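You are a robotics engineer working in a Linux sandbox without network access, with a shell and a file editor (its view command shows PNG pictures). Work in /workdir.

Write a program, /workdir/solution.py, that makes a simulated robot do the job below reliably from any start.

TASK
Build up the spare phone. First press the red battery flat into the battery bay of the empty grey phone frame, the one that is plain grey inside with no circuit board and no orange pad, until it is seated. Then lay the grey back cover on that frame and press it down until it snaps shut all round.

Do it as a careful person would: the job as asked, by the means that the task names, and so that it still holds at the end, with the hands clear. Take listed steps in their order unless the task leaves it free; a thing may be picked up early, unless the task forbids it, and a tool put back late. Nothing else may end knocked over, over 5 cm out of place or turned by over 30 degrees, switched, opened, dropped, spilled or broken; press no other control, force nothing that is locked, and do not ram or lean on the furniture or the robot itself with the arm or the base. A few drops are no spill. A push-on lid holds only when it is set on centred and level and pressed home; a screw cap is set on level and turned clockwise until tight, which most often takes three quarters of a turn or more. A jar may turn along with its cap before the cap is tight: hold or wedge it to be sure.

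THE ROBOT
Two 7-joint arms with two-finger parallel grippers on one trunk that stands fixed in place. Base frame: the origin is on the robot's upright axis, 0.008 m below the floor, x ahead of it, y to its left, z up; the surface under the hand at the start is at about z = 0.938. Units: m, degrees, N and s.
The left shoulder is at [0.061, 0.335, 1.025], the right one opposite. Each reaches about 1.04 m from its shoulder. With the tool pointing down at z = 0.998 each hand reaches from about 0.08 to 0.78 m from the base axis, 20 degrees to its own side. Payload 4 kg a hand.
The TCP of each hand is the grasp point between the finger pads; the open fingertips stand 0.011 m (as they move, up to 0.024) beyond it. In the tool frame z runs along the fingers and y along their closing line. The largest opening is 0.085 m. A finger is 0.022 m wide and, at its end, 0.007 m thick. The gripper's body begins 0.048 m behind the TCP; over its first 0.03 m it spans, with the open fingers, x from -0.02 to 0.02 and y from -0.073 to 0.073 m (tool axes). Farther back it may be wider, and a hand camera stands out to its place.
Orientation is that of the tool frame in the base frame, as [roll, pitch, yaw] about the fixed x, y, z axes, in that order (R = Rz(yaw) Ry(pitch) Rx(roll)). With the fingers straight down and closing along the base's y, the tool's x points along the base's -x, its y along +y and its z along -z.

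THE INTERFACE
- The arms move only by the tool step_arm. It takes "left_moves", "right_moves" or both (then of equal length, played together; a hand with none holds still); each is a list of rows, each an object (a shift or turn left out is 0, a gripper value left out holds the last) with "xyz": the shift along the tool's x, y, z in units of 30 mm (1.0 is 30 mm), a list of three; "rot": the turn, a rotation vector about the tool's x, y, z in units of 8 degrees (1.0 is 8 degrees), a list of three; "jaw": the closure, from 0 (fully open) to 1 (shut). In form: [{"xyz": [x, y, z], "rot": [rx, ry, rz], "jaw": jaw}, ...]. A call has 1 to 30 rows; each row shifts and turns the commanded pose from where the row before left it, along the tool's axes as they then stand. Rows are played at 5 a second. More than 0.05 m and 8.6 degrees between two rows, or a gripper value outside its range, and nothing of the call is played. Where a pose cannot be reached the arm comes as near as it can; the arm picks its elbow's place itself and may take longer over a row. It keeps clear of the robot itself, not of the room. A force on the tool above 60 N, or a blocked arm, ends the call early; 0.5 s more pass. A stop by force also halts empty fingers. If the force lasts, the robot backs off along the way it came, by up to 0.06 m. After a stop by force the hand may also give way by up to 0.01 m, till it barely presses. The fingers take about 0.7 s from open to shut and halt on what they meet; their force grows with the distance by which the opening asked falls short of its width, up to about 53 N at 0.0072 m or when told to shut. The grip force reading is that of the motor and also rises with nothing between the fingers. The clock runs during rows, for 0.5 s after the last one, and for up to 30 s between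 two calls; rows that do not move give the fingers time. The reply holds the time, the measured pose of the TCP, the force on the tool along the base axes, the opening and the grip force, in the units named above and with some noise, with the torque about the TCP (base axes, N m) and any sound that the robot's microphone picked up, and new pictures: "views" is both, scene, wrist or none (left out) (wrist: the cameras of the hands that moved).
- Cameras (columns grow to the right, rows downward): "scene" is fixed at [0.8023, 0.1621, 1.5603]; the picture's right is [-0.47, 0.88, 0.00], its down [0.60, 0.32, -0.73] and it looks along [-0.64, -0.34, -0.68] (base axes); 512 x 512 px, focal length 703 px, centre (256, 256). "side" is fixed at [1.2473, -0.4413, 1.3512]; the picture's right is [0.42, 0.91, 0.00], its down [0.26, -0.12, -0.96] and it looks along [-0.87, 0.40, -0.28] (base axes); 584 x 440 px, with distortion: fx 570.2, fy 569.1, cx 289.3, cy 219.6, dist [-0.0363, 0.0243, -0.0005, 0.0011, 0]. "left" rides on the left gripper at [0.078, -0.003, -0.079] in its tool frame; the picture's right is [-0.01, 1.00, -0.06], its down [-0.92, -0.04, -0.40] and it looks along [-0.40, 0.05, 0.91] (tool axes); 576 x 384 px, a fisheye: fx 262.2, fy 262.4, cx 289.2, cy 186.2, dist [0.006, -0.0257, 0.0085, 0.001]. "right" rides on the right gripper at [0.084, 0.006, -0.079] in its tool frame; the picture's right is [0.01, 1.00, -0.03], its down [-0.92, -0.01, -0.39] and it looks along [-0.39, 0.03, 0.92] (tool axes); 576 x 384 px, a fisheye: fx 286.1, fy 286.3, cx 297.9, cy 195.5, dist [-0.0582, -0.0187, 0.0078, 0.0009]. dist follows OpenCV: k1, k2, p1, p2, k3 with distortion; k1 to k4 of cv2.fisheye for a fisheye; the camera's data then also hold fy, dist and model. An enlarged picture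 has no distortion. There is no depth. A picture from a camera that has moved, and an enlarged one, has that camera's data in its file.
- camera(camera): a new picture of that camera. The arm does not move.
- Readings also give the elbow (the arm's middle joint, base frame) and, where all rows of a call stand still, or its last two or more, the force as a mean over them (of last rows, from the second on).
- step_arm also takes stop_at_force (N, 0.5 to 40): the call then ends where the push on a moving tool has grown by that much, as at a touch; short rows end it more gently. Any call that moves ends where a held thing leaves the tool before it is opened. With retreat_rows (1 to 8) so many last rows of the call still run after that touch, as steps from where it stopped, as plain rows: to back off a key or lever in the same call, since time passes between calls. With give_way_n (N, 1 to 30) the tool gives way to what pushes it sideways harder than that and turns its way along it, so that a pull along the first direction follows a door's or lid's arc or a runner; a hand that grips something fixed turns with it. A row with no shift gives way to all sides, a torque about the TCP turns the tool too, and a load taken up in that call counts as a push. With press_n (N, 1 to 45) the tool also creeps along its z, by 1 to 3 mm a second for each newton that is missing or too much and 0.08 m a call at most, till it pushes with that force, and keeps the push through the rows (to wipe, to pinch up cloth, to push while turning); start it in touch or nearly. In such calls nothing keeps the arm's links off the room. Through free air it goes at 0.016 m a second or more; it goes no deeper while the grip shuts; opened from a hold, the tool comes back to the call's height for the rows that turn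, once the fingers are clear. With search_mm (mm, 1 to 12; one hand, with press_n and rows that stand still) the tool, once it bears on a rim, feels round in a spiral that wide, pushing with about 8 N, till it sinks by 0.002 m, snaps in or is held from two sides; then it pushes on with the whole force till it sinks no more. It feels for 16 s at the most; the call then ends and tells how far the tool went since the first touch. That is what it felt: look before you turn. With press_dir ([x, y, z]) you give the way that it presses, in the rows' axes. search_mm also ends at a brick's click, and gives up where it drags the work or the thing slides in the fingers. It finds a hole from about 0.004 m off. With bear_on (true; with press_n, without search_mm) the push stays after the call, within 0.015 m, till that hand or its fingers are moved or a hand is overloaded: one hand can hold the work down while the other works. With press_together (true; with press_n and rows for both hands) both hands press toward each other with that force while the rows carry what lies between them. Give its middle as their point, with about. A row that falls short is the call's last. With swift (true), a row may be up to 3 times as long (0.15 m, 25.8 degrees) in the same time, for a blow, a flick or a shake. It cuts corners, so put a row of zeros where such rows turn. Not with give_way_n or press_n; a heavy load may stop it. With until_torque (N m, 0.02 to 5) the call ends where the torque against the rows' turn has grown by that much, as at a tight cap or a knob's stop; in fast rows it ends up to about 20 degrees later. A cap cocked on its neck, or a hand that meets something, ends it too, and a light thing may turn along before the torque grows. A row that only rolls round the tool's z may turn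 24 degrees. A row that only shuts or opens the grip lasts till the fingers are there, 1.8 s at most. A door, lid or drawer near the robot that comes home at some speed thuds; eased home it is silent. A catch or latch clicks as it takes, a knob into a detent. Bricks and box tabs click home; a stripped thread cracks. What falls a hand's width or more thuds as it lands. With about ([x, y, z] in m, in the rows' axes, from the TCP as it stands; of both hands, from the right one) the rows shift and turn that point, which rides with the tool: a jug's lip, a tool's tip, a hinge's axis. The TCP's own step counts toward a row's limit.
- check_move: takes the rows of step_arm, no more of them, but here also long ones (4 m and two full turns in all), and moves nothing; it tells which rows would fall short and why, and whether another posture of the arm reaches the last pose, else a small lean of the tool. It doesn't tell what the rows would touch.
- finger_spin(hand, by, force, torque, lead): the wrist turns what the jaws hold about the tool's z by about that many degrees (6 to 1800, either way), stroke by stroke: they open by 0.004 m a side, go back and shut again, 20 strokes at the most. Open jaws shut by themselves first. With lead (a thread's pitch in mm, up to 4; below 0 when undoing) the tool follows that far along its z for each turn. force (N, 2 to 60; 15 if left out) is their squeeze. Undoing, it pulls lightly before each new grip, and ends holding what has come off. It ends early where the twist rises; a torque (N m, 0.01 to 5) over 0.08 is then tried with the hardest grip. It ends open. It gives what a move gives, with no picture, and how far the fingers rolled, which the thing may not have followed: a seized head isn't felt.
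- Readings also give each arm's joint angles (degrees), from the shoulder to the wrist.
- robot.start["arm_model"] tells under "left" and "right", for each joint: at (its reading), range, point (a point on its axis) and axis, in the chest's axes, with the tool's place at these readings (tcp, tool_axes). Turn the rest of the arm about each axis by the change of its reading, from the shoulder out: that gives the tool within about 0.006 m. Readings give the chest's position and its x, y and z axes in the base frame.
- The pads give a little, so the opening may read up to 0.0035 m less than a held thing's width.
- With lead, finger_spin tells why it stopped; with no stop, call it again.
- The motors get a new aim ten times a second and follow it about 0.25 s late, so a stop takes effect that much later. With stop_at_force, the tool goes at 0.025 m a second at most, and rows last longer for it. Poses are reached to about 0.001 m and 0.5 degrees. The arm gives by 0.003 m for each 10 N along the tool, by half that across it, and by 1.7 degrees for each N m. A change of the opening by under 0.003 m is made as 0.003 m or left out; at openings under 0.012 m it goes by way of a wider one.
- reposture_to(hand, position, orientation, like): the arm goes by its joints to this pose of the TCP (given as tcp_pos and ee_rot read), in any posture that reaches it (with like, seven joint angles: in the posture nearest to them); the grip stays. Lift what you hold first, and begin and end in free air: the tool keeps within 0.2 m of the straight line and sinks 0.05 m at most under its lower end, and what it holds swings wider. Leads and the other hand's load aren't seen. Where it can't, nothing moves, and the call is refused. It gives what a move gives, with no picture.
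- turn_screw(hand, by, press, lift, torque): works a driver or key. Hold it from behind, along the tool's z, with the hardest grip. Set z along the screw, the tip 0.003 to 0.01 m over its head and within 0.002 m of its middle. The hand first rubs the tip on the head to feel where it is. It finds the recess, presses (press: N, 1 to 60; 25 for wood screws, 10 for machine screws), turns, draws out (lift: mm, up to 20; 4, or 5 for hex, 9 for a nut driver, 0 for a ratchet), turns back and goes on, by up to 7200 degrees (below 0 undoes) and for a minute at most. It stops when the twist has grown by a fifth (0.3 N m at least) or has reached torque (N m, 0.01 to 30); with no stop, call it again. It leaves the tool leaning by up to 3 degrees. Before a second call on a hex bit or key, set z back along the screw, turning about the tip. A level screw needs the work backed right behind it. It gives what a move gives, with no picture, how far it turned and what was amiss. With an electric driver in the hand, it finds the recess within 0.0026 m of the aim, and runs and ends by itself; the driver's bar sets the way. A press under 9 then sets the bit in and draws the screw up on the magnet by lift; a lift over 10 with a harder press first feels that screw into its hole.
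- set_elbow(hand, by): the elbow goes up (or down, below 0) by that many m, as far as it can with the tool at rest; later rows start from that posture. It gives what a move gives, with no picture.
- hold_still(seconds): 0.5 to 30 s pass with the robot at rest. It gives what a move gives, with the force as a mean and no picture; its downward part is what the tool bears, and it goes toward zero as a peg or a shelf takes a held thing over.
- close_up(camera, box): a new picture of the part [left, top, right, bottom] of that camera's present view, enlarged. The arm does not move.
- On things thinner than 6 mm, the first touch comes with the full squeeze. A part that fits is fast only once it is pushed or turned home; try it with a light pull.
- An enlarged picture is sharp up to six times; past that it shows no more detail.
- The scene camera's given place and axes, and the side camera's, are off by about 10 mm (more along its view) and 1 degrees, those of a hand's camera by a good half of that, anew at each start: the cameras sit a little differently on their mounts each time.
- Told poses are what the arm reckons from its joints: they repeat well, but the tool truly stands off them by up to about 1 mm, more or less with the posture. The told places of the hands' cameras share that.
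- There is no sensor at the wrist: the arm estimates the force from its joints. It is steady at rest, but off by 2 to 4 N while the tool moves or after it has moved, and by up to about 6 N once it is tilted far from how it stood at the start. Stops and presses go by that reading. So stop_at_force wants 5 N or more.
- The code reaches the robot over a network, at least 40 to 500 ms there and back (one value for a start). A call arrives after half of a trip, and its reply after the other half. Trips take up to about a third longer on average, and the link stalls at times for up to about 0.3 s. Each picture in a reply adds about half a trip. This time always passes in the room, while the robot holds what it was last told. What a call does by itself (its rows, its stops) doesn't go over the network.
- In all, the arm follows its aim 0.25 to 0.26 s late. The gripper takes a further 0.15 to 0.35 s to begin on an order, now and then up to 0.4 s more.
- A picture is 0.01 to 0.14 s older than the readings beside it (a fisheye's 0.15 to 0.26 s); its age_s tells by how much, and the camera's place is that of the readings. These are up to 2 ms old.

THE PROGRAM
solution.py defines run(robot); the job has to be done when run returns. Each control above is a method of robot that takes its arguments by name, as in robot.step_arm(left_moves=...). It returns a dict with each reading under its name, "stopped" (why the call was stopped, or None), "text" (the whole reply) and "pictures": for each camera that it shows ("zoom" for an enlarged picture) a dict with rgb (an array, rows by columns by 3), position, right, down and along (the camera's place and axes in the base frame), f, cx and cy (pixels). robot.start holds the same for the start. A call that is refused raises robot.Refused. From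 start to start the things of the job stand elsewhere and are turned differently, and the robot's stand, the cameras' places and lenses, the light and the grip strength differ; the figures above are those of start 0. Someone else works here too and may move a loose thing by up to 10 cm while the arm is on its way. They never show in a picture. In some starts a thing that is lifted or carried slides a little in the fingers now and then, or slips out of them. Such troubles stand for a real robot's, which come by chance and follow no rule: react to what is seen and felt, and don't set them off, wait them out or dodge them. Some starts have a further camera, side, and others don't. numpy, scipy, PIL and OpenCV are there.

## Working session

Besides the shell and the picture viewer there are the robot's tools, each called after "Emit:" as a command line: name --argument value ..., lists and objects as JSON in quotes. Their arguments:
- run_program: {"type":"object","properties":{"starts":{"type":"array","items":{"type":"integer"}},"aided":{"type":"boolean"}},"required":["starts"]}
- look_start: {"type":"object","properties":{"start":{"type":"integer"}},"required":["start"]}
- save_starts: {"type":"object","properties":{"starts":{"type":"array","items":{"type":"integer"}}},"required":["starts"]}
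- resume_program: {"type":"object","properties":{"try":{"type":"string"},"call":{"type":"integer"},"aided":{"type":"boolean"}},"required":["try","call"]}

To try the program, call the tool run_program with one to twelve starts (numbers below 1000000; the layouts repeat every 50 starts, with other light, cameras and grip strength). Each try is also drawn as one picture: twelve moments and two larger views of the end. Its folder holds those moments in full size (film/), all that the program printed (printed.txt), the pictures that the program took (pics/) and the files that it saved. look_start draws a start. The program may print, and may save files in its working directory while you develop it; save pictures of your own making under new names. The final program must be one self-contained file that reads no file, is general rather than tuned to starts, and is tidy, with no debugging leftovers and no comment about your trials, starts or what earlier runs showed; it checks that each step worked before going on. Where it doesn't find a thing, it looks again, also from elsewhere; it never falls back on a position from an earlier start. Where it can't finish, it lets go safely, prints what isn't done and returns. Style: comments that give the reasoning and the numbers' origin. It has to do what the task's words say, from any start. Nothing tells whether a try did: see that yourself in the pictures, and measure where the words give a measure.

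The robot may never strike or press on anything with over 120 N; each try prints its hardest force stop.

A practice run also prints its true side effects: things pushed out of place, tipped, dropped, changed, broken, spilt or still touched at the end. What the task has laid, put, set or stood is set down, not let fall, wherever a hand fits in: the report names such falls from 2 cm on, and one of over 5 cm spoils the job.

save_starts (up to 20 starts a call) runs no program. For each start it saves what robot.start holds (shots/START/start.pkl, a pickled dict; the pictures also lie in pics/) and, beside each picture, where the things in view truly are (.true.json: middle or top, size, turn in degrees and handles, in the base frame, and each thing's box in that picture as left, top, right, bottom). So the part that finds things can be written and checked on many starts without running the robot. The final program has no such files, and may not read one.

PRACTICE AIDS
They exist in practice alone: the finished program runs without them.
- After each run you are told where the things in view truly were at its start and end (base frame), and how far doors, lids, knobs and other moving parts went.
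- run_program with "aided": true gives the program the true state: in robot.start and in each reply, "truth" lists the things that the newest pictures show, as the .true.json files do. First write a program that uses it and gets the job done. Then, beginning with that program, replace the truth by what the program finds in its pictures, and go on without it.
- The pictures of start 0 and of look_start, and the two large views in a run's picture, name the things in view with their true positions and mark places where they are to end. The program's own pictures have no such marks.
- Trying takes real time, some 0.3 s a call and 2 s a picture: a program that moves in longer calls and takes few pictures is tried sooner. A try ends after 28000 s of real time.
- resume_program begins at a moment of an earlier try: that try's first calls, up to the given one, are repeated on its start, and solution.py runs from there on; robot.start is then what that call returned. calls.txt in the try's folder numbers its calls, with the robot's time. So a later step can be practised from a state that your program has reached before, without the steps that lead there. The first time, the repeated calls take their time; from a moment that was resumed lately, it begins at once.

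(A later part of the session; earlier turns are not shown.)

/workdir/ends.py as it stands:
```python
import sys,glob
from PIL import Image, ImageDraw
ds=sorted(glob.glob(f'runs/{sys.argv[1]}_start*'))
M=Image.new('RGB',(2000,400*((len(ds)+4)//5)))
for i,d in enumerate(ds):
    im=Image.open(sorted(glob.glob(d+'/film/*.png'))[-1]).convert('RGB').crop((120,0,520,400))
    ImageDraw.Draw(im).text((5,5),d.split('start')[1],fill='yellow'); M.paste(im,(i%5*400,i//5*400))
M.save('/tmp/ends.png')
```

View /tmp/ends.png

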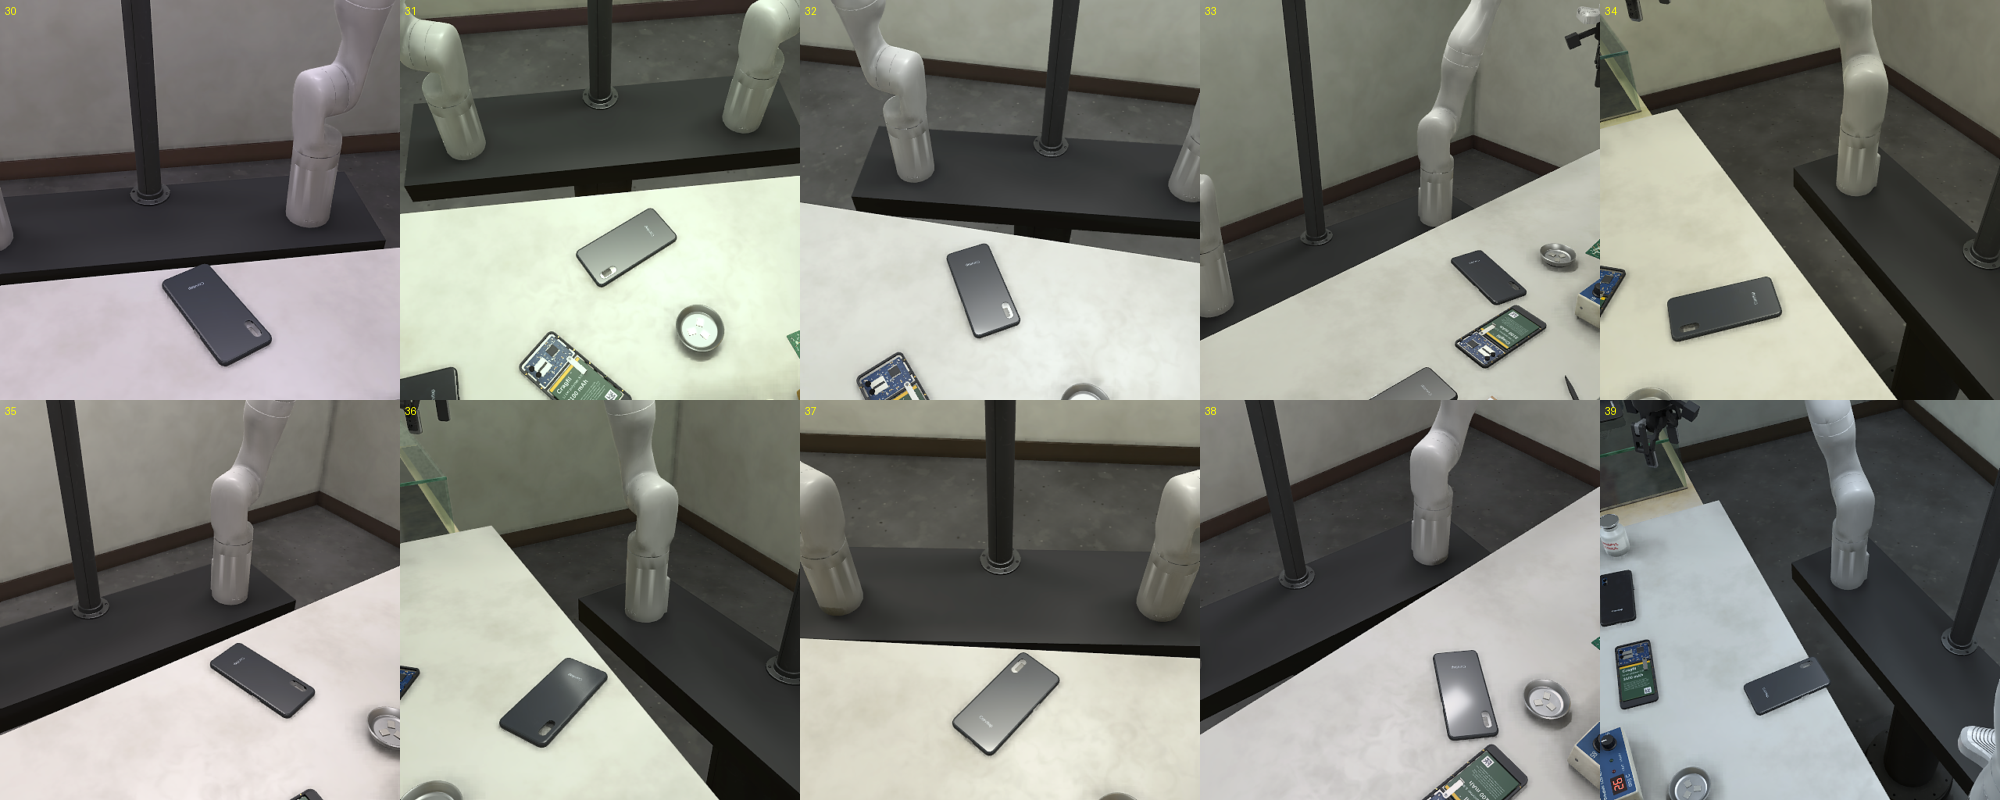

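View /workdir/runs/040_start32/film.png

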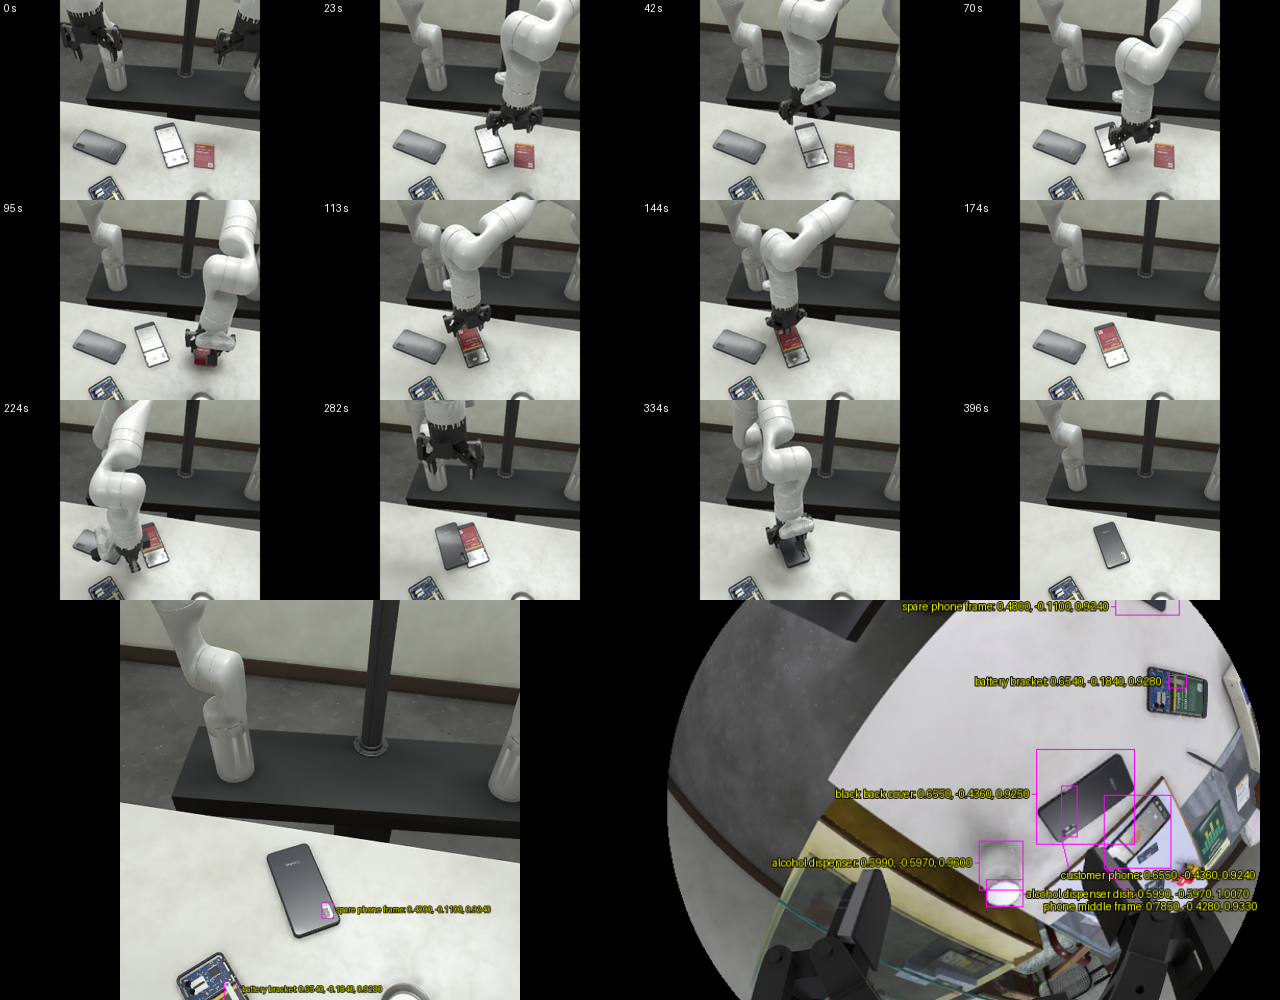

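Emit:
run_program --starts '[40,41,42,43,44,45,46,47,48,49]' --aided false

```text
start 40: the program ran to its end; ended at 332 s after 168 calls; force stops 0; side effects: none; picture: runs/041_start40/film.png
truly, at the start (base frame, m): spare phone frame middle [0.392, -0.012, 0.929], turned 58.0 degrees; red phone battery middle [0.424, 0.136, 0.928], turned 75.0 degrees; scrap shield can middle [0.555, 0.115, 0.935], turned 148.0 degrees; scrap shield can middle [0.565, 0.099, 0.935], turned -92.0 degrees; steel scrap dish middle [0.565, 0.11, 0.936], turned 28.0 degrees; scrap shield can middle [0.574, 0.115, 0.935], turned 28.0 degrees; corroded green board middle [0.622, 0.265, 0.928], turned 170.0 degrees; grey back cover middle [0.443, -0.187, 0.93], turned -177.0 degrees; hot plate dial middle [0.706, 0.052, 0.985], turned to 0.0 degrees (shut 0.0, open 90.0); cleaner start button middle [0.702, 0.224, 1.0], slid to -0.0 (shut 0.0, open 0.003); battery bracket middle [0.605, -0.104, 0.933], turned to 0.0 degrees (shut 0.0, open 95.0); green phone battery middle [0.642, -0.1, 0.931], turned 129.0 degrees; black phone under repair middle [0.627, -0.112, 0.93], turned 129.0 degrees; ultrasonic cleaner middle [0.791, 0.26, 0.973], turned -93.0 degrees; screen hot plate middle [0.81, 0.084, 0.96], turned -93.0 degrees; cleaner lid middle [0.816, 0.259, 1.022], turned to -0.0 degrees (shut 0.0, open 100.0)
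truly, at the end (base frame, m): spare phone frame middle [0.396, -0.012, 0.929], turned 58.0 degrees; alcohol dispenser dish middle [0.593, -0.525, 1.012], slid to -0.0 (shut 0.0, open 0.005); alcohol dispenser middle [0.593, -0.525, 0.966], turned 104.0 degrees; black back cover middle [0.618, -0.331, 0.93], turned 171.0 degrees; customer phone middle [0.618, -0.331, 0.929], turned 171.0 degrees; corroded green board middle [0.622, 0.265, 0.928], turned 170.0 degrees; blue opening pick middle [0.754, -0.423, 0.937], turned 107.0 degrees; cleaner start button middle [0.702, 0.224, 1.0], slid to -0.0 (shut 0.0, open 0.003); phone middle frame middle [0.739, -0.328, 0.939], turned -180.0 degrees; soldering iron lead middle [0.677, 0.696, 0.931]; curing lamp button middle [0.809, 0.38, 0.996], slid to -0.0 (shut 0.0, open 0.003)
truly, parts that move: hot plate dial turns from 0 (shut) to 90 (open) degrees: 0 at the start, 0 to 0 on the way, 0 at the end; cleaner start button slides from 0 (shut) to 3 (open) mm: -0 at the start, -0 to -0 on the way, -0 at the end; battery bracket turns from 0 (shut) to 95 (open) degrees: 0 at the start, 0 to 0 on the way, 0 at the end; cleaner lid turns from 0 (shut) to 100 (open) degrees: -0 at the start, -0 to -0 on the way, -0 at the end; alcohol dispenser dish slides from 0 (shut) to 5 (open) mm: -0 at the start, -0 to -0 on the way, -0 at the end; curing lamp button slides from 0 (shut) to 3 (open) mm: -0 at the start, -0 to -0 on the way, -0 at the end
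The battery is pressed home, with a snap; its top is 5.5 to 5.7 mm above the table.
The cover is pressed home, with a snap; its top is 7.5 to 7.7 mm above the table.

start 41: the program ran to its end; ended at 297 s after 168 calls; force stops 0; side effects: none; picture: runs/041_start41/film.png
truly, at the start (base frame, m): spare phone frame middle [0.5, -0.001, 0.932], turned 176.0 degrees; red phone battery middle [0.52, 0.124, 0.931], turned 97.0 degrees; grey back cover middle [0.518, -0.198, 0.933], turned 180.0 degrees; scrap shield can middle [0.66, 0.084, 0.938], turned -153.0 degrees; scrap shield can middle [0.67, 0.1, 0.938], turned 87.0 degrees; steel scrap dish middle [0.67, 0.089, 0.939], turned 87.0 degrees; scrap shield can middle [0.679, 0.083, 0.938], turned -33.0 degrees; battery bracket middle [0.671, -0.098, 0.936], turned to 0.0 degrees (shut 0.0, open 95.0); corroded green board middle [0.693, 0.246, 0.931], turned 169.0 degrees
truly, at the end (base frame, m): spare phone frame middle [0.503, 0.0, 0.932], turned 176.0 degrees; alcohol dispenser dish middle [0.645, -0.516, 1.015], slid to -0.0 (shut 0.0, open 0.005); alcohol dispenser middle [0.645, -0.516, 0.968], turned 101.0 degrees; black back cover middle [0.691, -0.35, 0.933], turned 171.0 degrees; customer phone middle [0.691, -0.35, 0.932], turned 171.0 degrees; corroded green board middle [0.693, 0.246, 0.931], turned 169.0 degrees
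truly, parts that move: battery bracket turns from 0 (shut) to 95 (open) degrees: 0 at the start, 0 to 0 on the way, 0 at the end; cleaner start button slides from 0 (shut) to 3 (open) mm: -0 at the start, -0 to -0 on the way, -0 at the end; hot plate dial turns from 0 (shut) to 90 (open) degrees: 0 at the start, 0 to 0 on the way, 0 at the end; alcohol dispenser dish slides from 0 (shut) to 5 (open) mm: -0 at the start, -0 to -0 on the way, -0 at the end; bracket screw turns from 0 (shut) to 720 (open) degrees: 0 at the start, 0 to 0 on the way, 0 at the end
The battery is pressed home, with a snap; its top is 5.6 to 5.7 mm above the table.
The cover is pressed home, with a snap; its top is 7.4 to 7.5 mm above the table.

start 42: the program ran to its end; ended at 363 s after 209 calls; force stops 0; side effects: none; picture: runs/041_start42/film.png
truly, at the start (base frame, m): spare phone frame middle [0.51, 0.002, 0.928], turned -76.0 degrees; grey back cover middle [0.443, -0.208, 0.929], turned 174.0 degrees; red phone battery middle [0.429, 0.13, 0.927], turned 68.0 degrees; scrap shield can middle [0.598, 0.114, 0.934], turned 118.0 degrees; scrap shield can middle [0.597, 0.095, 0.934], turned -122.0 degrees; steel scrap dish middle [0.603, 0.105, 0.935], turned 118.0 degrees; scrap shield can middle [0.614, 0.104, 0.934], turned -2.0 degrees; corroded green board middle [0.621, 0.25, 0.927], turned 164.0 degrees; cleaner start button middle [0.709, 0.21, 0.999], slid to -0.0 (shut 0.0, open 0.003); black back cover middle [0.622, -0.353, 0.929], turned -168.0 degrees; customer phone middle [0.622, -0.353, 0.928], turned -168.0 degrees; battery bracket middle [0.622, -0.117, 0.932], turned to 0.0 degrees (shut 0.0, open 95.0); hot plate dial middle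 [0.714, 0.038, 0.983], turned to 0.0 degrees (shut 0.0, open 90.0); black phone under repair middle [0.643, -0.125, 0.929], turned 129.0 degrees; green phone battery middle [0.658, -0.113, 0.929], turned 129.0 degrees; alcohol dispenser dish middle [0.609, -0.509, 1.011], slid to -0.0 (shut 0.0, open 0.005)
truly, at the end (base frame, m): spare phone frame middle [0.513, 0.001, 0.928], turned -76.0 degrees; alcohol dispenser dish middle [0.609, -0.509, 1.011], slid to -0.0 (shut 0.0, open 0.005); alcohol dispenser middle [0.609, -0.509, 0.964], turned 101.0 degrees; black back cover middle [0.622, -0.353, 0.929], turned -168.0 degrees; customer phone middle [0.622, -0.353, 0.928], turned -168.0 degrees; corroded green board middle [0.621, 0.25, 0.927], turned 164.0 degrees; soldering iron lead middle [0.679, 0.682, 0.93]; blue opening pick middle [0.767, -0.437, 0.935], turned 108.0 degrees; cleaner start button middle [0.709, 0.21, 0.999], slid to -0.0 (shut 0.0, open 0.003); phone middle frame middle [0.751, -0.342, 0.938], turned -179.0 degrees
truly, parts that move: cleaner start button slides from 0 (shut) to 3 (open) mm: -0 at the start, -0 to -0 on the way, -0 at the end; battery bracket turns from 0 (shut) to 95 (open) degrees: 0 at the start, 0 to 0 on the way, 0 at the end; hot plate dial turns from 0 (shut) to 90 (open) degrees: 0 at the start, 0 to 0 on the way, 0 at the end; alcohol dispenser dish slides from 0 (shut) to 5 (open) mm: -0 at the start, -0 to -0 on the way, -0 at the end; bracket screw turns from 0 (shut) to 720 (open) degrees: 0 at the start, 0 to 0 on the way, 0 at the end; curing lamp button slides from 0 (shut) to 3 (open) mm: -0 at the start, -0 to -0 on the way, -0 at the end; cleaner lid turns from 0 (shut) to 100 (open) degrees: -0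 at the start, -0 to -0 on the way, -0 at the end
Looking again: the battery slipped out of the fingers.
Looking again: the battery slipped out of the fingers.
The battery is pressed home, with a snap; its top is 5.5 to 5.7 mm above the table.
The cover is pressed home, with a snap; its top is 7.5 to 7.6 mm above the table.

start 43: the program ran to its end; ended at 372 s after 221 calls; force stops 0; side effects: none; picture: runs/041_start43/film.png
truly, at the start (base frame, m): spare phone frame middle [0.458, 0.016, 0.934], turned 3.0 degrees; grey back cover middle [0.481, -0.16, 0.935], turned 179.0 degrees; battery bracket middle [0.652, -0.076, 0.938], turned to 0.0 degrees (shut 0.0, open 95.0); red phone battery middle [0.499, 0.171, 0.933], turned 91.0 degrees; black phone under repair middle [0.674, -0.08, 0.935], turned 139.0 degrees; green phone battery middle [0.687, -0.065, 0.935], turned 139.0 degrees; black back cover middle [0.66, -0.315, 0.935], turned -177.0 degrees; customer phone middle [0.66, -0.315, 0.934], turned -177.0 degrees; black spudger middle [0.786, -0.096, 0.934], turned 135.0 degrees; scrap shield can middle [0.655, 0.203, 0.94], turned 126.0 degrees; scrap shield can middle [0.657, 0.184, 0.94], turned -114.0 degrees; alcohol dispenser dish middle [0.63, -0.496, 1.017], slid to -0.0 (shut 0.0, open 0.005); steel scrap dish middle [0.661, 0.194, 0.941], turned 126.0 degrees; hot plate dial middle [0.764, 0.067, 0.989], turned to 0.0 degrees (shut 0.0, open 90.0); scrap shield can middle [0.672, 0.196, 0.94], turned 6.0 degrees; alcohol dispenser middle [0.63, -0.496, 0.97], turned 128.0 degrees
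truly, at the end (base frame, m): spare phone frame middle [0.459, 0.017, 0.934], turned 3.0 degrees; alcohol dispenser dish middle [0.63, -0.496, 1.017], slid to -0.0 (shut 0.0, open 0.005); alcohol dispenser middle [0.63, -0.496, 0.97], turned 128.0 degrees; black back cover middle [0.66, -0.315, 0.935], turned -177.0 degrees; customer phone middle [0.66, -0.315, 0.934], turned -177.0 degrees; corroded green board middle [0.687, 0.296, 0.932], turned 180.0 degrees; scrap shield can middle [0.655, 0.203, 0.94], turned 126.0 degrees; cleaner start button middle [0.763, 0.24, 1.004], slid to -0.0 (shut 0.0, open 0.003); steel scrap dish middle [0.661, 0.194, 0.941], turned 126.0 degrees; scrap shield can middle [0.657, 0.184, 0.94], turned -114.0 degrees; blue opening pick middle [0.803, -0.408, 0.941], turned 106.0 degrees
truly, parts that move: battery bracket turns from 0 (shut) to 95 (open) degrees: 0 at the start, 0 to 0 on the way, 0 at the end; alcohol dispenser dish slides from 0 (shut) to 5 (open) mm: -0 at the start, -0 to -0 on the way, -0 at the end; hot plate dial turns from 0 (shut) to 90 (open) degrees: 0 at the start, 0 to 0 on the way, 0 at the end; cleaner start button slides from 0 (shut) to 3 (open) mm: -0 at the start, -0 to -0 on the way, -0 at the end
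The battery is pressed home, with a snap; its top is 5.7 to 5.9 mm above the table.
Looking again: the cover slipped out of the fingers.
Looking again: the cover slipped out of the fingers.
The cover is pressed home, with a snap; its top is 7.5 to 7.6 mm above the table.

start 44: the program ran to its end; ended at 240 s after 138 calls; force stops 0; side effects: none; picture: runs/041_start44/film.png
truly, at the start (base frame, m): spare phone frame middle [0.467, 0.137, 0.924], turned -75.0 degrees; grey back cover middle [0.45, -0.09, 0.925], turned 172.0 degrees; red phone battery middle [0.401, 0.222, 0.923], turned 79.0 degrees; scrap shield can middle [0.563, 0.244, 0.93], turned -142.0 degrees; scrap shield can middle [0.571, 0.262, 0.93], turned 98.0 degrees; steel scrap dish middle [0.572, 0.251, 0.931], turned 98.0 degrees; scrap shield can middle [0.582, 0.247, 0.93], turned -22.0 degrees; battery bracket middle [0.595, 0.0, 0.928], turned to 0.0 degrees (shut 0.0, open 95.0); black phone under repair middle [0.615, 0.01, 0.925], turned 177.0 degrees; corroded green board middle [0.563, 0.387, 0.923], turned -175.0 degrees; green phone battery middle [0.616, 0.03, 0.925], turned 177.0 degrees; cleaner start button middle [0.659, 0.35, 0.995], slid to -0.0 (shut 0.0, open 0.003); black back cover middle [0.635, -0.21, 0.925], turned -163.0 degrees; hot plate dial middle [0.686, 0.18, 0.979], turned to 0.0 degrees (shut 0.0, open 90.0); customer phone middle [0.635, -0.21, 0.924], turned -163.0 degrees; alcohol dispenser dish middle [0.628, -0.398, 1.007], slid to -0.0 (shut 0.0, open 0.005)
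truly, at the end (base frame, m): spare phone frame middle [0.468, 0.137, 0.924], turned -75.0 degrees; alcohol dispenser dish middle [0.628, -0.398, 1.007], slid to -0.0 (shut 0.0, open 0.005); alcohol dispenser middle [0.628, -0.398, 0.961], turned 157.0 degrees; corroded green board middle [0.563, 0.387, 0.923], turned -175.0 degrees; scrap shield can middle [0.571, 0.262, 0.93], turned 98.0 degrees; curing lamp button middle [0.745, 0.519, 0.991], slid to -0.0 (shut 0.0, open 0.003); scrap shield can middle [0.563, 0.244, 0.93], turned -142.0 degrees; steel scrap dish middle [0.572, 0.251, 0.931], turned 98.0 degrees; cleaner lid middle [0.768, 0.4, 1.017], turned to -0.0 degrees (shut 0.0, open 100.0); scrap shield can middle [0.582, 0.247, 0.93], turned -22.0 degrees; ultrasonic cleaner middle [0.742, 0.398, 0.968], turned -85.0 degrees; phone power key middle [0.606, -0.241, 0.925], slid to -0.0 (shut 0.0, open 0.001); black back cover middle [0.635, -0.21, 0.925], turned -163.0 degrees; customer phone middle [0.635, -0.21, 0.924], turned -163.0 degrees; curing lamp tray middle [0.778, 0.561, 0.935], slid to 0.0 (shut 0.0, open 0.175); grey back cover middle [0.468, 0.137, 0.925], turned -75.0 degrees
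truly, parts that move: battery bracket turns from 0 (shut) to 95 (open) degrees: 0 at the start, 0 to 0 on the way, 0 at the end; cleaner start button slides from 0 (shut) to 3 (open) mm: -0 at the start, -0 to -0 on the way, -0 at the end; hot plate dial turns from 0 (shut) to 90 (open) degrees: 0 at the start, 0 to 0 on the way, 0 at the end; alcohol dispenser dish slides from 0 (shut) to 5 (open) mm: -0 at the start, -0 to -0 on the way, -0 at the end; curing lamp button slides from 0 (shut) to 3 (open) mm: -0 at the start, -0 to -0 on the way, -0 at the end; cleaner lid turns from 0 (shut) to 100 (open) degrees: -0 at the start, -0 to -0 on the way, -0 at the end; curing lamp tray slides from 0 (shut) to 175 (open) mm: 0 at the start, 0 to 0 on the way, 0 at the end; phone power key slides from 0 (shut) to 1 (open) mm: -0 at the start, -0 to -0 on the way, -0 at the end
The battery is pressed home, with a snap; its top is 5.5 to 5.6 mm above the table.
The cover is pressed home, with a snap; its top is 7.4 to 7.5 mm above the table.

start 45: the program ran to its end; ended at 329 s after 167 calls; force stops 0; side effects: none; picture: runs/041_start45/film.png
truly, at the start (base frame, m): spare phone frame middle [0.525, 0.079, 0.931], turned 174.0 degrees; grey back cover middle [0.435, -0.15, 0.932], turned -168.0 degrees; red phone battery middle [0.43, 0.161, 0.93], turned 87.0 degrees; black back cover middle [0.611, -0.309, 0.932], turned -171.0 degrees; battery bracket middle [0.608, -0.054, 0.935], turned to 0.0 degrees (shut 0.0, open 95.0); customer phone middle [0.611, -0.309, 0.931], turned -171.0 degrees; black phone under repair middle [0.631, -0.058, 0.931], turned 138.0 degrees; green phone battery middle [0.644, -0.044, 0.932], turned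 138.0 degrees; alcohol dispenser dish middle [0.594, -0.464, 1.014], slid to -0.0 (shut 0.0, open 0.005); alcohol dispenser middle [0.594, -0.464, 0.967], turned 112.0 degrees; scrap shield can middle [0.609, 0.163, 0.936], turned -152.0 degrees; scrap shield can middle [0.619, 0.179, 0.936], turned 88.0 degrees; steel scrap dish middle [0.618, 0.168, 0.938], turned 88.0 degrees; phone middle frame middle [0.74, -0.292, 0.94], turned -179.0 degrees; scrap shield can middle [0.628, 0.162, 0.936], turned -32.0 degrees; corroded green board middle [0.616, 0.308, 0.929], turned 175.0 degrees
truly, at the end (base frame, m): spare phone frame middle [0.53, 0.077, 0.931], turned 174.0 degrees; alcohol dispenser dish middle [0.594, -0.464, 1.014], slid to -0.0 (shut 0.0, open 0.005); alcohol dispenser middle [0.594, -0.464, 0.967], turned 112.0 degrees; black back cover middle [0.611, -0.309, 0.932], turned -171.0 degrees; customer phone middle [0.611, -0.309, 0.931], turned -171.0 degrees; corroded green board middle [0.616, 0.308, 0.929], turned 175.0 degrees; cleaner start button middle [0.698, 0.26, 1.001], slid to -0.0 (shut 0.0, open 0.003); blue opening pick middle [0.757, -0.386, 0.938], turned 108.0 degrees; scrap shield can middle [0.619, 0.179, 0.936], turned 88.0 degrees; phone middle frame middle [0.74, -0.292, 0.94], turned -179.0 degrees; soldering iron lead middle [0.668, 0.732, 0.932]; scrap shield can middle [0.609, 0.163, 0.936], turned -152.0 degrees; steel scrap dish middle [0.618, 0.168, 0.938], turned 88.0 degrees; cleaner lid middle [0.812, 0.296, 1.024], turned to -0.0 degrees (shut 0.0, open 100.0); scrap shield can middle [0.628, 0.162, 0.936], turned -32.0 degrees; ultrasonic cleaner middle [0.786, 0.297, 0.974], turned -92.0 degrees
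truly, parts that move: battery bracket turns from 0 (shut) to 95 (open) degrees: 0 at the start, 0 to 0 on the way, 0 at the end; alcohol dispenser dish slides from 0 (shut) to 5 (open) mm: -0 at the start, -0 to -0 on the way, -0 at the end; cleaner start button slides from 0 (shut) to 3 (open) mm: -0 at the start, -0 to -0 on the way, -0 at the end; hot plate dial turns from 0 (shut) to 90 (open) degrees: 0 at the start, 0 to 0 on the way, 0 at the end; curing lamp button slides from 0 (shut) to 3 (open) mm: -0 at the start, -0 to -0 on the way, -0 at the end; cleaner lid turns from 0 (shut) to 100 (open) degrees: -0 at the start, -0 to -0 on the way, -0 at the end
Looking again: the battery slipped out of the fingers.
The battery is pressed home, with a snap; its top is 5.7 to 5.8 mm above the table.
The cover is pressed home, with a snap; its top is 7.5 to 7.5 mm above the table.

start 46: the program ran to its end; ended at 248 s after 149 calls; force stops 0; side effects: none; picture: runs/041_start46/film.png
truly, at the start (base frame, m): spare phone frame middle [0.508, 0.086, 0.927], turned -81.0 degrees; grey back cover middle [0.543, -0.099, 0.928], turned -178.0 degrees; red phone battery middle [0.491, 0.235, 0.926], turned 76.0 degrees; scrap shield can middle [0.632, 0.218, 0.933], turned -170.0 degrees; battery bracket middle [0.682, 0.018, 0.931], turned to 0.0 degrees (shut 0.0, open 95.0); steel scrap dish middle [0.642, 0.22, 0.934], turned 70.0 degrees; scrap shield can middle [0.646, 0.231, 0.933], turned 70.0 degrees; scrap shield can middle [0.65, 0.212, 0.933], turned -50.0 degrees; black phone under repair middle [0.705, 0.017, 0.928], turned 147.0 degrees; green phone battery middle [0.716, 0.034, 0.928], turned 147.0 degrees; black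 back cover middle [0.722, -0.218, 0.928], turned 168.0 degrees; corroded green board middle [0.664, 0.383, 0.926], turned -177.0 degrees; cleaner start button middle [0.747, 0.344, 0.998], slid to -0.0 (shut 0.0, open 0.003); hot plate dial middle [0.773, 0.174, 0.982], turned to 0.0 degrees (shut 0.0, open 90.0); alcohol dispenser dish middle [0.763, -0.353, 1.01], slid to -0.0 (shut 0.0, open 0.005); alcohol dispenser middle [0.763, -0.353, 0.963], turned 83.0 degrees
truly, at the end (base frame, m): spare phone frame middle [0.508, 0.086, 0.927], turned -81.0 degrees; corroded green board middle [0.664, 0.383, 0.926], turned -177.0 degrees; cleaner start button middle [0.747, 0.344, 0.998], slid to -0.0 (shut 0.0, open 0.003); alcohol dispenser dish middle [0.763, -0.353, 1.01], slid to -0.0 (shut 0.0, open 0.005); scrap shield can middle [0.632, 0.218, 0.933], turned -170.0 degrees; alcohol dispenser middle [0.763, -0.353, 0.963], turned 83.0 degrees; steel scrap dish middle [0.642, 0.22, 0.934], turned 70.0 degrees; scrap shield can middle [0.65, 0.212, 0.933], turned -50.0 degrees
truly, parts that move: battery bracket turns from 0 (shut) to 95 (open) degrees: 0 at the start, 0 to 0 on the way, 0 at the end; cleaner start button slides from 0 (shut) to 3 (open) mm: -0 at the start, -0 to -0 on the way, -0 at the end; hot plate dial turns from 0 (shut) to 90 (open) degrees: 0 at the start, 0 to 0 on the way, 0 at the end; alcohol dispenser dish slides from 0 (shut) to 5 (open) mm: -0 at the start, -0 to -0 on the way, -0 at the end; phone power key slides from 0 (shut) to 1 (open) mm: -0 at the start, -0 to -0 on the way, -0 at the end; curing lamp button slides from 0 (shut) to 3 (open) mm: -0 at the start, -0 to -0 on the way, -0 at the end
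The battery is pressed home, with a snap; its top is 5.6 to 5.8 mm above the table.
The cover is pressed home, with a snap; its top is 7.4 to 7.6 mm above the table.

start 47: the program ran to its end; ended at 351 s after 168 calls; force stops 0; side effects: none; picture: runs/041_start47/film.png
truly, at the start (base frame, m): spare phone frame middle [0.475, -0.009, 0.927], turned 2.0 degrees; red phone battery middle [0.434, 0.11, 0.926], turned 105.0 degrees; scrap shield can middle [0.568, 0.117, 0.933], turned -162.0 degrees; steel scrap dish middle [0.578, 0.121, 0.934], turned 78.0 degrees; scrap shield can middle [0.581, 0.131, 0.933], turned 78.0 degrees; scrap shield can middle [0.587, 0.113, 0.933], turned -42.0 degrees; corroded green board middle [0.625, 0.234, 0.926], turned -174.0 degrees; cleaner start button middle [0.712, 0.187, 0.998], slid to -0.0 (shut 0.0, open 0.003); grey back cover middle [0.442, -0.219, 0.928], turned 176.0 degrees; hot plate dial middle [0.712, 0.015, 0.982], turned to 0.0 degrees (shut 0.0, open 90.0); battery bracket middle [0.61, -0.139, 0.931], turned to 0.0 degrees (shut 0.0, open 95.0); green phone battery middle [0.647, -0.132, 0.928], turned 133.0 degrees; black phone under repair middle [0.632, -0.146, 0.928], turned 133.0 degrees; ultrasonic cleaner middle [0.801, 0.221, 0.971], turned -94.0 degrees; cleaner lid middle [0.827, 0.219, 1.02], turned to -0.0 degrees (shut 0.0, open 100.0); screen hot plate middle [0.816, 0.045, 0.957], turned -94.0 degrees
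truly, at the end (base frame, m): spare phone frame middle [0.477, -0.009, 0.927], turned 2.0 degrees; alcohol dispenser dish middle [0.571, -0.508, 1.01], slid to -0.0 (shut 0.0, open 0.005); alcohol dispenser middle [0.571, -0.508, 0.963], turned 91.0 degrees; black back cover middle [0.614, -0.361, 0.928], turned 177.0 degrees; customer phone middle [0.614, -0.361, 0.927], turned 177.0 degrees; blue opening pick middle [0.748, -0.461, 0.934], turned 106.0 degrees; corroded green board middle [0.625, 0.234, 0.926], turned -174.0 degrees; phone middle frame middle [0.735, -0.366, 0.937], turned 179.0 degrees; soldering iron lead middle [0.698, 0.66, 0.929]; small green antenna board middle [0.75, -0.298, 0.939], turned 179.0 degrees; cleaner start button middle [0.712, 0.187, 0.998], slid to -0.0 (shut 0.0, open 0.003); curing lamp button middle [0.823, 0.341, 0.994], slid to -0.0 (shut 0.0, open 0.003)
truly, parts that move: cleaner start button slides from 0 (shut) to 3 (open) mm: -0 at the start, -0 to -0 on the way, -0 at the end; hot plate dial turns from 0 (shut) to 90 (open) degrees: 0 at the start, 0 to 0 on the way, 0 at the end; battery bracket turns from 0 (shut) to 95 (open) degrees: 0 at the start, 0 to 0 on the way, 0 at the end; cleaner lid turns from 0 (shut) to 100 (open) degrees: -0 at the start, -0 to -0 on the way, -0 at the end; alcohol dispenser dish slides from 0 (shut) to 5 (open) mm: -0 at the start, -0 to -0 on the way, -0 at the end; bracket screw turns from 0 (shut) to 720 (open) degrees: 0 at the start, 0 to 0 on the way, 0 at the end; curing lamp button slides from 0 (shut) to 3 (open) mm: -0 at the start, -0 to -0 on the way, -0 at the end
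The battery is pressed home, with a snap; its top is 5.7 to 5.9 mm above the table.
The cover is pressed home, with a snap; its top is 7.5 to 7.7 mm above the table.

start 48: the program ran to its end; ended at 458 s after 252 calls; force stops 0; side effects: none; picture: runs/041_start48/film.png
truly, at the start (base frame, m): spare phone frame middle [0.537, -0.011, 0.928], turned -81.0 degrees; grey back cover middle [0.522, -0.181, 0.929], turned -174.0 degrees; red phone battery middle [0.527, 0.125, 0.927], turned 83.0 degrees; battery bracket middle [0.699, -0.138, 0.932], turned to 0.0 degrees (shut 0.0, open 95.0); green phone battery middle [0.694, -0.101, 0.93], turned -139.0 degrees; black phone under repair middle [0.707, -0.117, 0.929], turned -139.0 degrees; black back cover middle [0.699, -0.349, 0.929], turned -169.0 degrees; customer phone middle [0.699, -0.349, 0.928], turned -169.0 degrees; scrap shield can middle [0.672, 0.132, 0.934], turned -175.0 degrees; steel scrap dish middle [0.683, 0.133, 0.935], turned 65.0 degrees; scrap shield can middle [0.688, 0.142, 0.934], turned 65.0 degrees; scrap shield can middle [0.69, 0.124, 0.934], turned -55.0 degrees; hot plate dial middle [0.795, 0.043, 0.984], turned to 0.0 degrees (shut 0.0, open 90.0)
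truly, at the end (base frame, m): spare phone frame middle [0.539, -0.013, 0.928], turned -80.0 degrees; alcohol dispenser dish middle [0.722, -0.5, 1.011], slid to -0.0 (shut 0.0, open 0.005); alcohol dispenser middle [0.722, -0.5, 0.965], turned 62.0 degrees; black back cover middle [0.699, -0.349, 0.929], turned -169.0 degrees; customer phone middle [0.699, -0.349, 0.928], turned -169.0 degrees; corroded green board middle [0.701, 0.248, 0.927], turned -178.0 degrees
truly, parts that move: battery bracket turns from 0 (shut) to 95 (open) degrees: 0 at the start, 0 to 0 on the way, 0 at the end; hot plate dial turns from 0 (shut) to 90 (open) degrees: 0 at the start, 0 to 0 on the way, 0 at the end; cleaner start button slides from 0 (shut) to 3 (open) mm: -0 at the start, -0 to -0 on the way, -0 at the end; bracket screw turns from 0 (shut) to 720 (open) degrees: 0 at the start, 0 to 0 on the way, 0 at the end; alcohol dispenser dish slides from 0 (shut) to 5 (open) mm: -0 at the start, -0 to -0 on the way, -0 at the end; cleaner lid turns from 0 (shut) to 100 (open) degrees: -0 at the start, -0 to -0 on the way, -0 at the end
Looking again: the battery slipped out of the fingers.
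Looking again: the battery slipped out of the fingers.
The battery is pressed home, with a snap; its top is 5.7 to 5.8 mm above the table.
Looking again: the cover slipped out of the fingers.
Looking again: the cover slipped out of the fingers.
The cover is pressed home, with a snap; its top is 7.5 to 7.6 mm above the table.

start 49: the program ran to its end; ended at 267 s after 142 calls; force stops 0; side effects: none; picture: runs/041_start49/film.png
truly, at the start (base frame, m): spare phone frame middle [0.44, -0.055, 0.937], turned 162.0 degrees; red phone battery middle [0.44, 0.072, 0.936], turned 84.0 degrees; scrap shield can middle [0.57, 0.052, 0.943], turned -128.0 degrees; scrap shield can middle [0.572, 0.071, 0.943], turned 112.0 degrees; steel scrap dish middle [0.577, 0.061, 0.944], turned 112.0 degrees; scrap shield can middle [0.588, 0.059, 0.943], turned -8.0 degrees; corroded green board middle [0.62, 0.198, 0.935], turned -174.0 degrees; cleaner start button middle [0.705, 0.146, 1.007], slid to -0.0 (shut 0.0, open 0.003); hot plate dial middle [0.705, -0.027, 0.992], turned to 0.0 degrees (shut 0.0, open 90.0); grey back cover middle [0.426, -0.258, 0.938], turned 162.0 degrees; green phone battery middle [0.613, -0.158, 0.938], turned 170.0 degrees; battery bracket middle [0.588, -0.186, 0.941], turned to 0.0 degrees (shut 0.0, open 95.0); black phone under repair middle [0.61, -0.178, 0.938], turned 170.0 degrees; bracket screw middle [0.586, -0.201, 0.942], turned to 0.0 degrees (shut 0.0, open 720.0); ultrasonic cleaner middle [0.795, 0.179, 0.98], turned -94.0 degrees; cleaner lid middle [0.821, 0.177, 1.03], turned to -0.0 degrees (shut 0.0, open 100.0)
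truly, at the end (base frame, m): spare phone frame middle [0.443, -0.052, 0.937], turned 162.0 degrees; alcohol dispenser dish middle [0.605, -0.586, 1.02], slid to -0.0 (shut 0.0, open 0.005); alcohol dispenser middle [0.605, -0.586, 0.973], turned 80.0 degrees; black back cover middle [0.599, -0.403, 0.938], turned -179.0 degrees; customer phone middle [0.599, -0.403, 0.937], turned -179.0 degrees; phone middle frame middle [0.727, -0.407, 0.946], turned 179.0 degrees; blue opening pick middle [0.739, -0.503, 0.944], turned 106.0 degrees; soldering iron lead middle [0.693, 0.619, 0.938]; bracket screw middle [0.586, -0.201, 0.942], turned to 0.0 degrees (shut 0.0, open 720.0); small green antenna board middle [0.742, -0.34, 0.948], turned 179.0 degrees; battery bracket middle [0.588, -0.186, 0.941], turned to 0.0 degrees (shut 0.0, open 95.0); corroded green board middle [0.62, 0.198, 0.935], turned -174.0 degrees; black phone under repair middle [0.61, -0.178, 0.938], turned 170.0 degrees; charging port board middle [0.791, -0.412, 0.945], turned 74.0 degrees; green phone battery middle [0.613, -0.158, 0.938], turned 170.0 degrees; blue keypad board middle [0.805, -0.565, 0.947], turned 100.0 degrees
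truly, parts that move: cleaner start button slides from 0 (shut) to 3 (open) mm: -0 at the start, -0 to -0 on the way, -0 at the end; hot plate dial turns from 0 (shut) to 90 (open) degrees: 0 at the start, 0 to 0 on the way, 0 at the end; battery bracket turns from 0 (shut) to 95 (open) degrees: 0 at the start, 0 to 0 on the way, 0 at the end; bracket screw turns from 0 (shut) to 720 (open) degrees: 0 at the start, 0 to 0 on the way, 0 at the end; cleaner lid turns from 0 (shut) to 100 (open) degrees: -0 at the start, -0 to -0 on the way, -0 at the end; alcohol dispenser dish slides from 0 (shut) to 5 (open) mm: -0 at the start, -0 to -0 on the way, -0 at the end
The battery is pressed home, with a snap; its top is 5.3 to 5.7 mm above the table.
The cover is pressed home, with a snap; its top is 7.1 to 7.3 mm above the table.
```

```bash
cd /workdir && python3 ends.py 041; cmp solution.py old/final_038.py && echo "final file unchanged"; cmp solution.py runs/041_start49/solution.py && echo "same as run"; grep -c slipped runs/038_*/printed.txt runs/040_*/printed.txt runs/041_*/printed.txt | grep -v ':0' ; cat runs/038_*/printed.txt runs/040_*/printed.txt runs/041_*/printed.txt | sed -E 's/; its top.*//' | sort | uniq -c
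```

```text
final file unchanged
same as run
runs/038_start27/printed.txt:2
runs/038_start29/printed.txt:7
runs/040_start30/printed.txt:1
runs/040_start32/printed.txt:1
runs/040_start35/printed.txt:1
runs/040_start38/printed.txt:3
runs/041_start42/printed.txt:2
runs/041_start43/printed.txt:2
runs/041_start45/printed.txt:1
runs/041_start48/printed.txt:4
      1 Looking again: the battery had to be pushed to a better place.
     15 Looking again: the battery slipped out of the fingers.
      1 Looking again: the cover is no longer where it was.
      9 Looking again: the cover slipped out of the fingers.
     30 The battery is pressed home, with a snap
     30 The cover is pressed home, with a snap
```

View /tmp/ends.png

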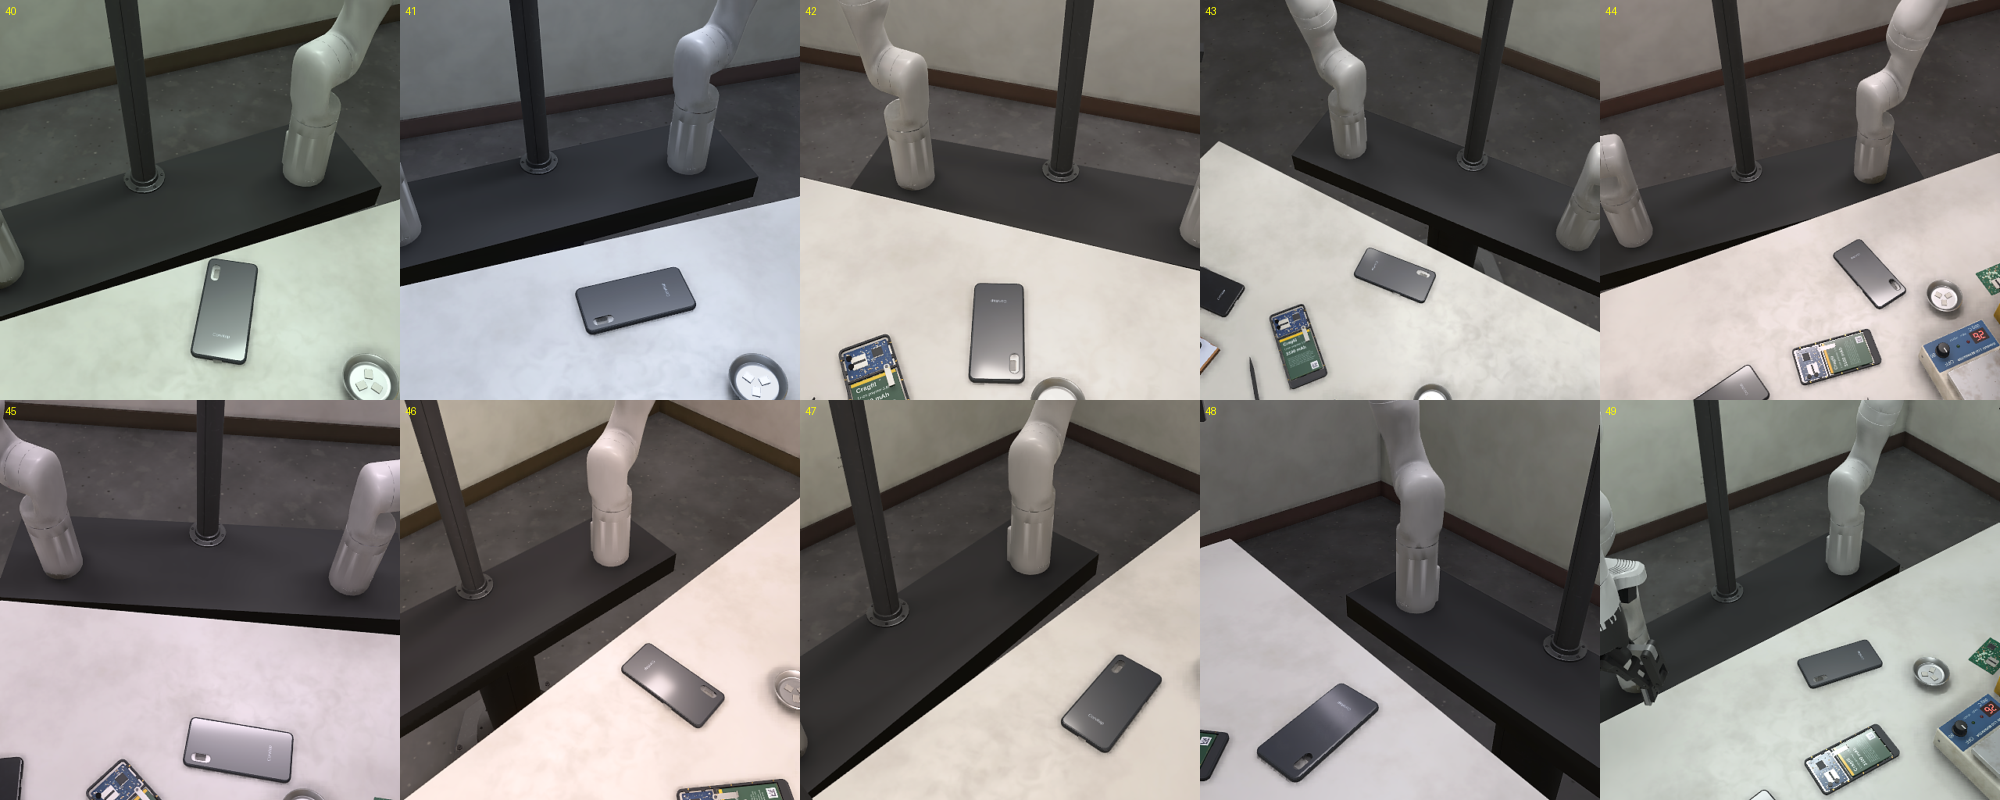

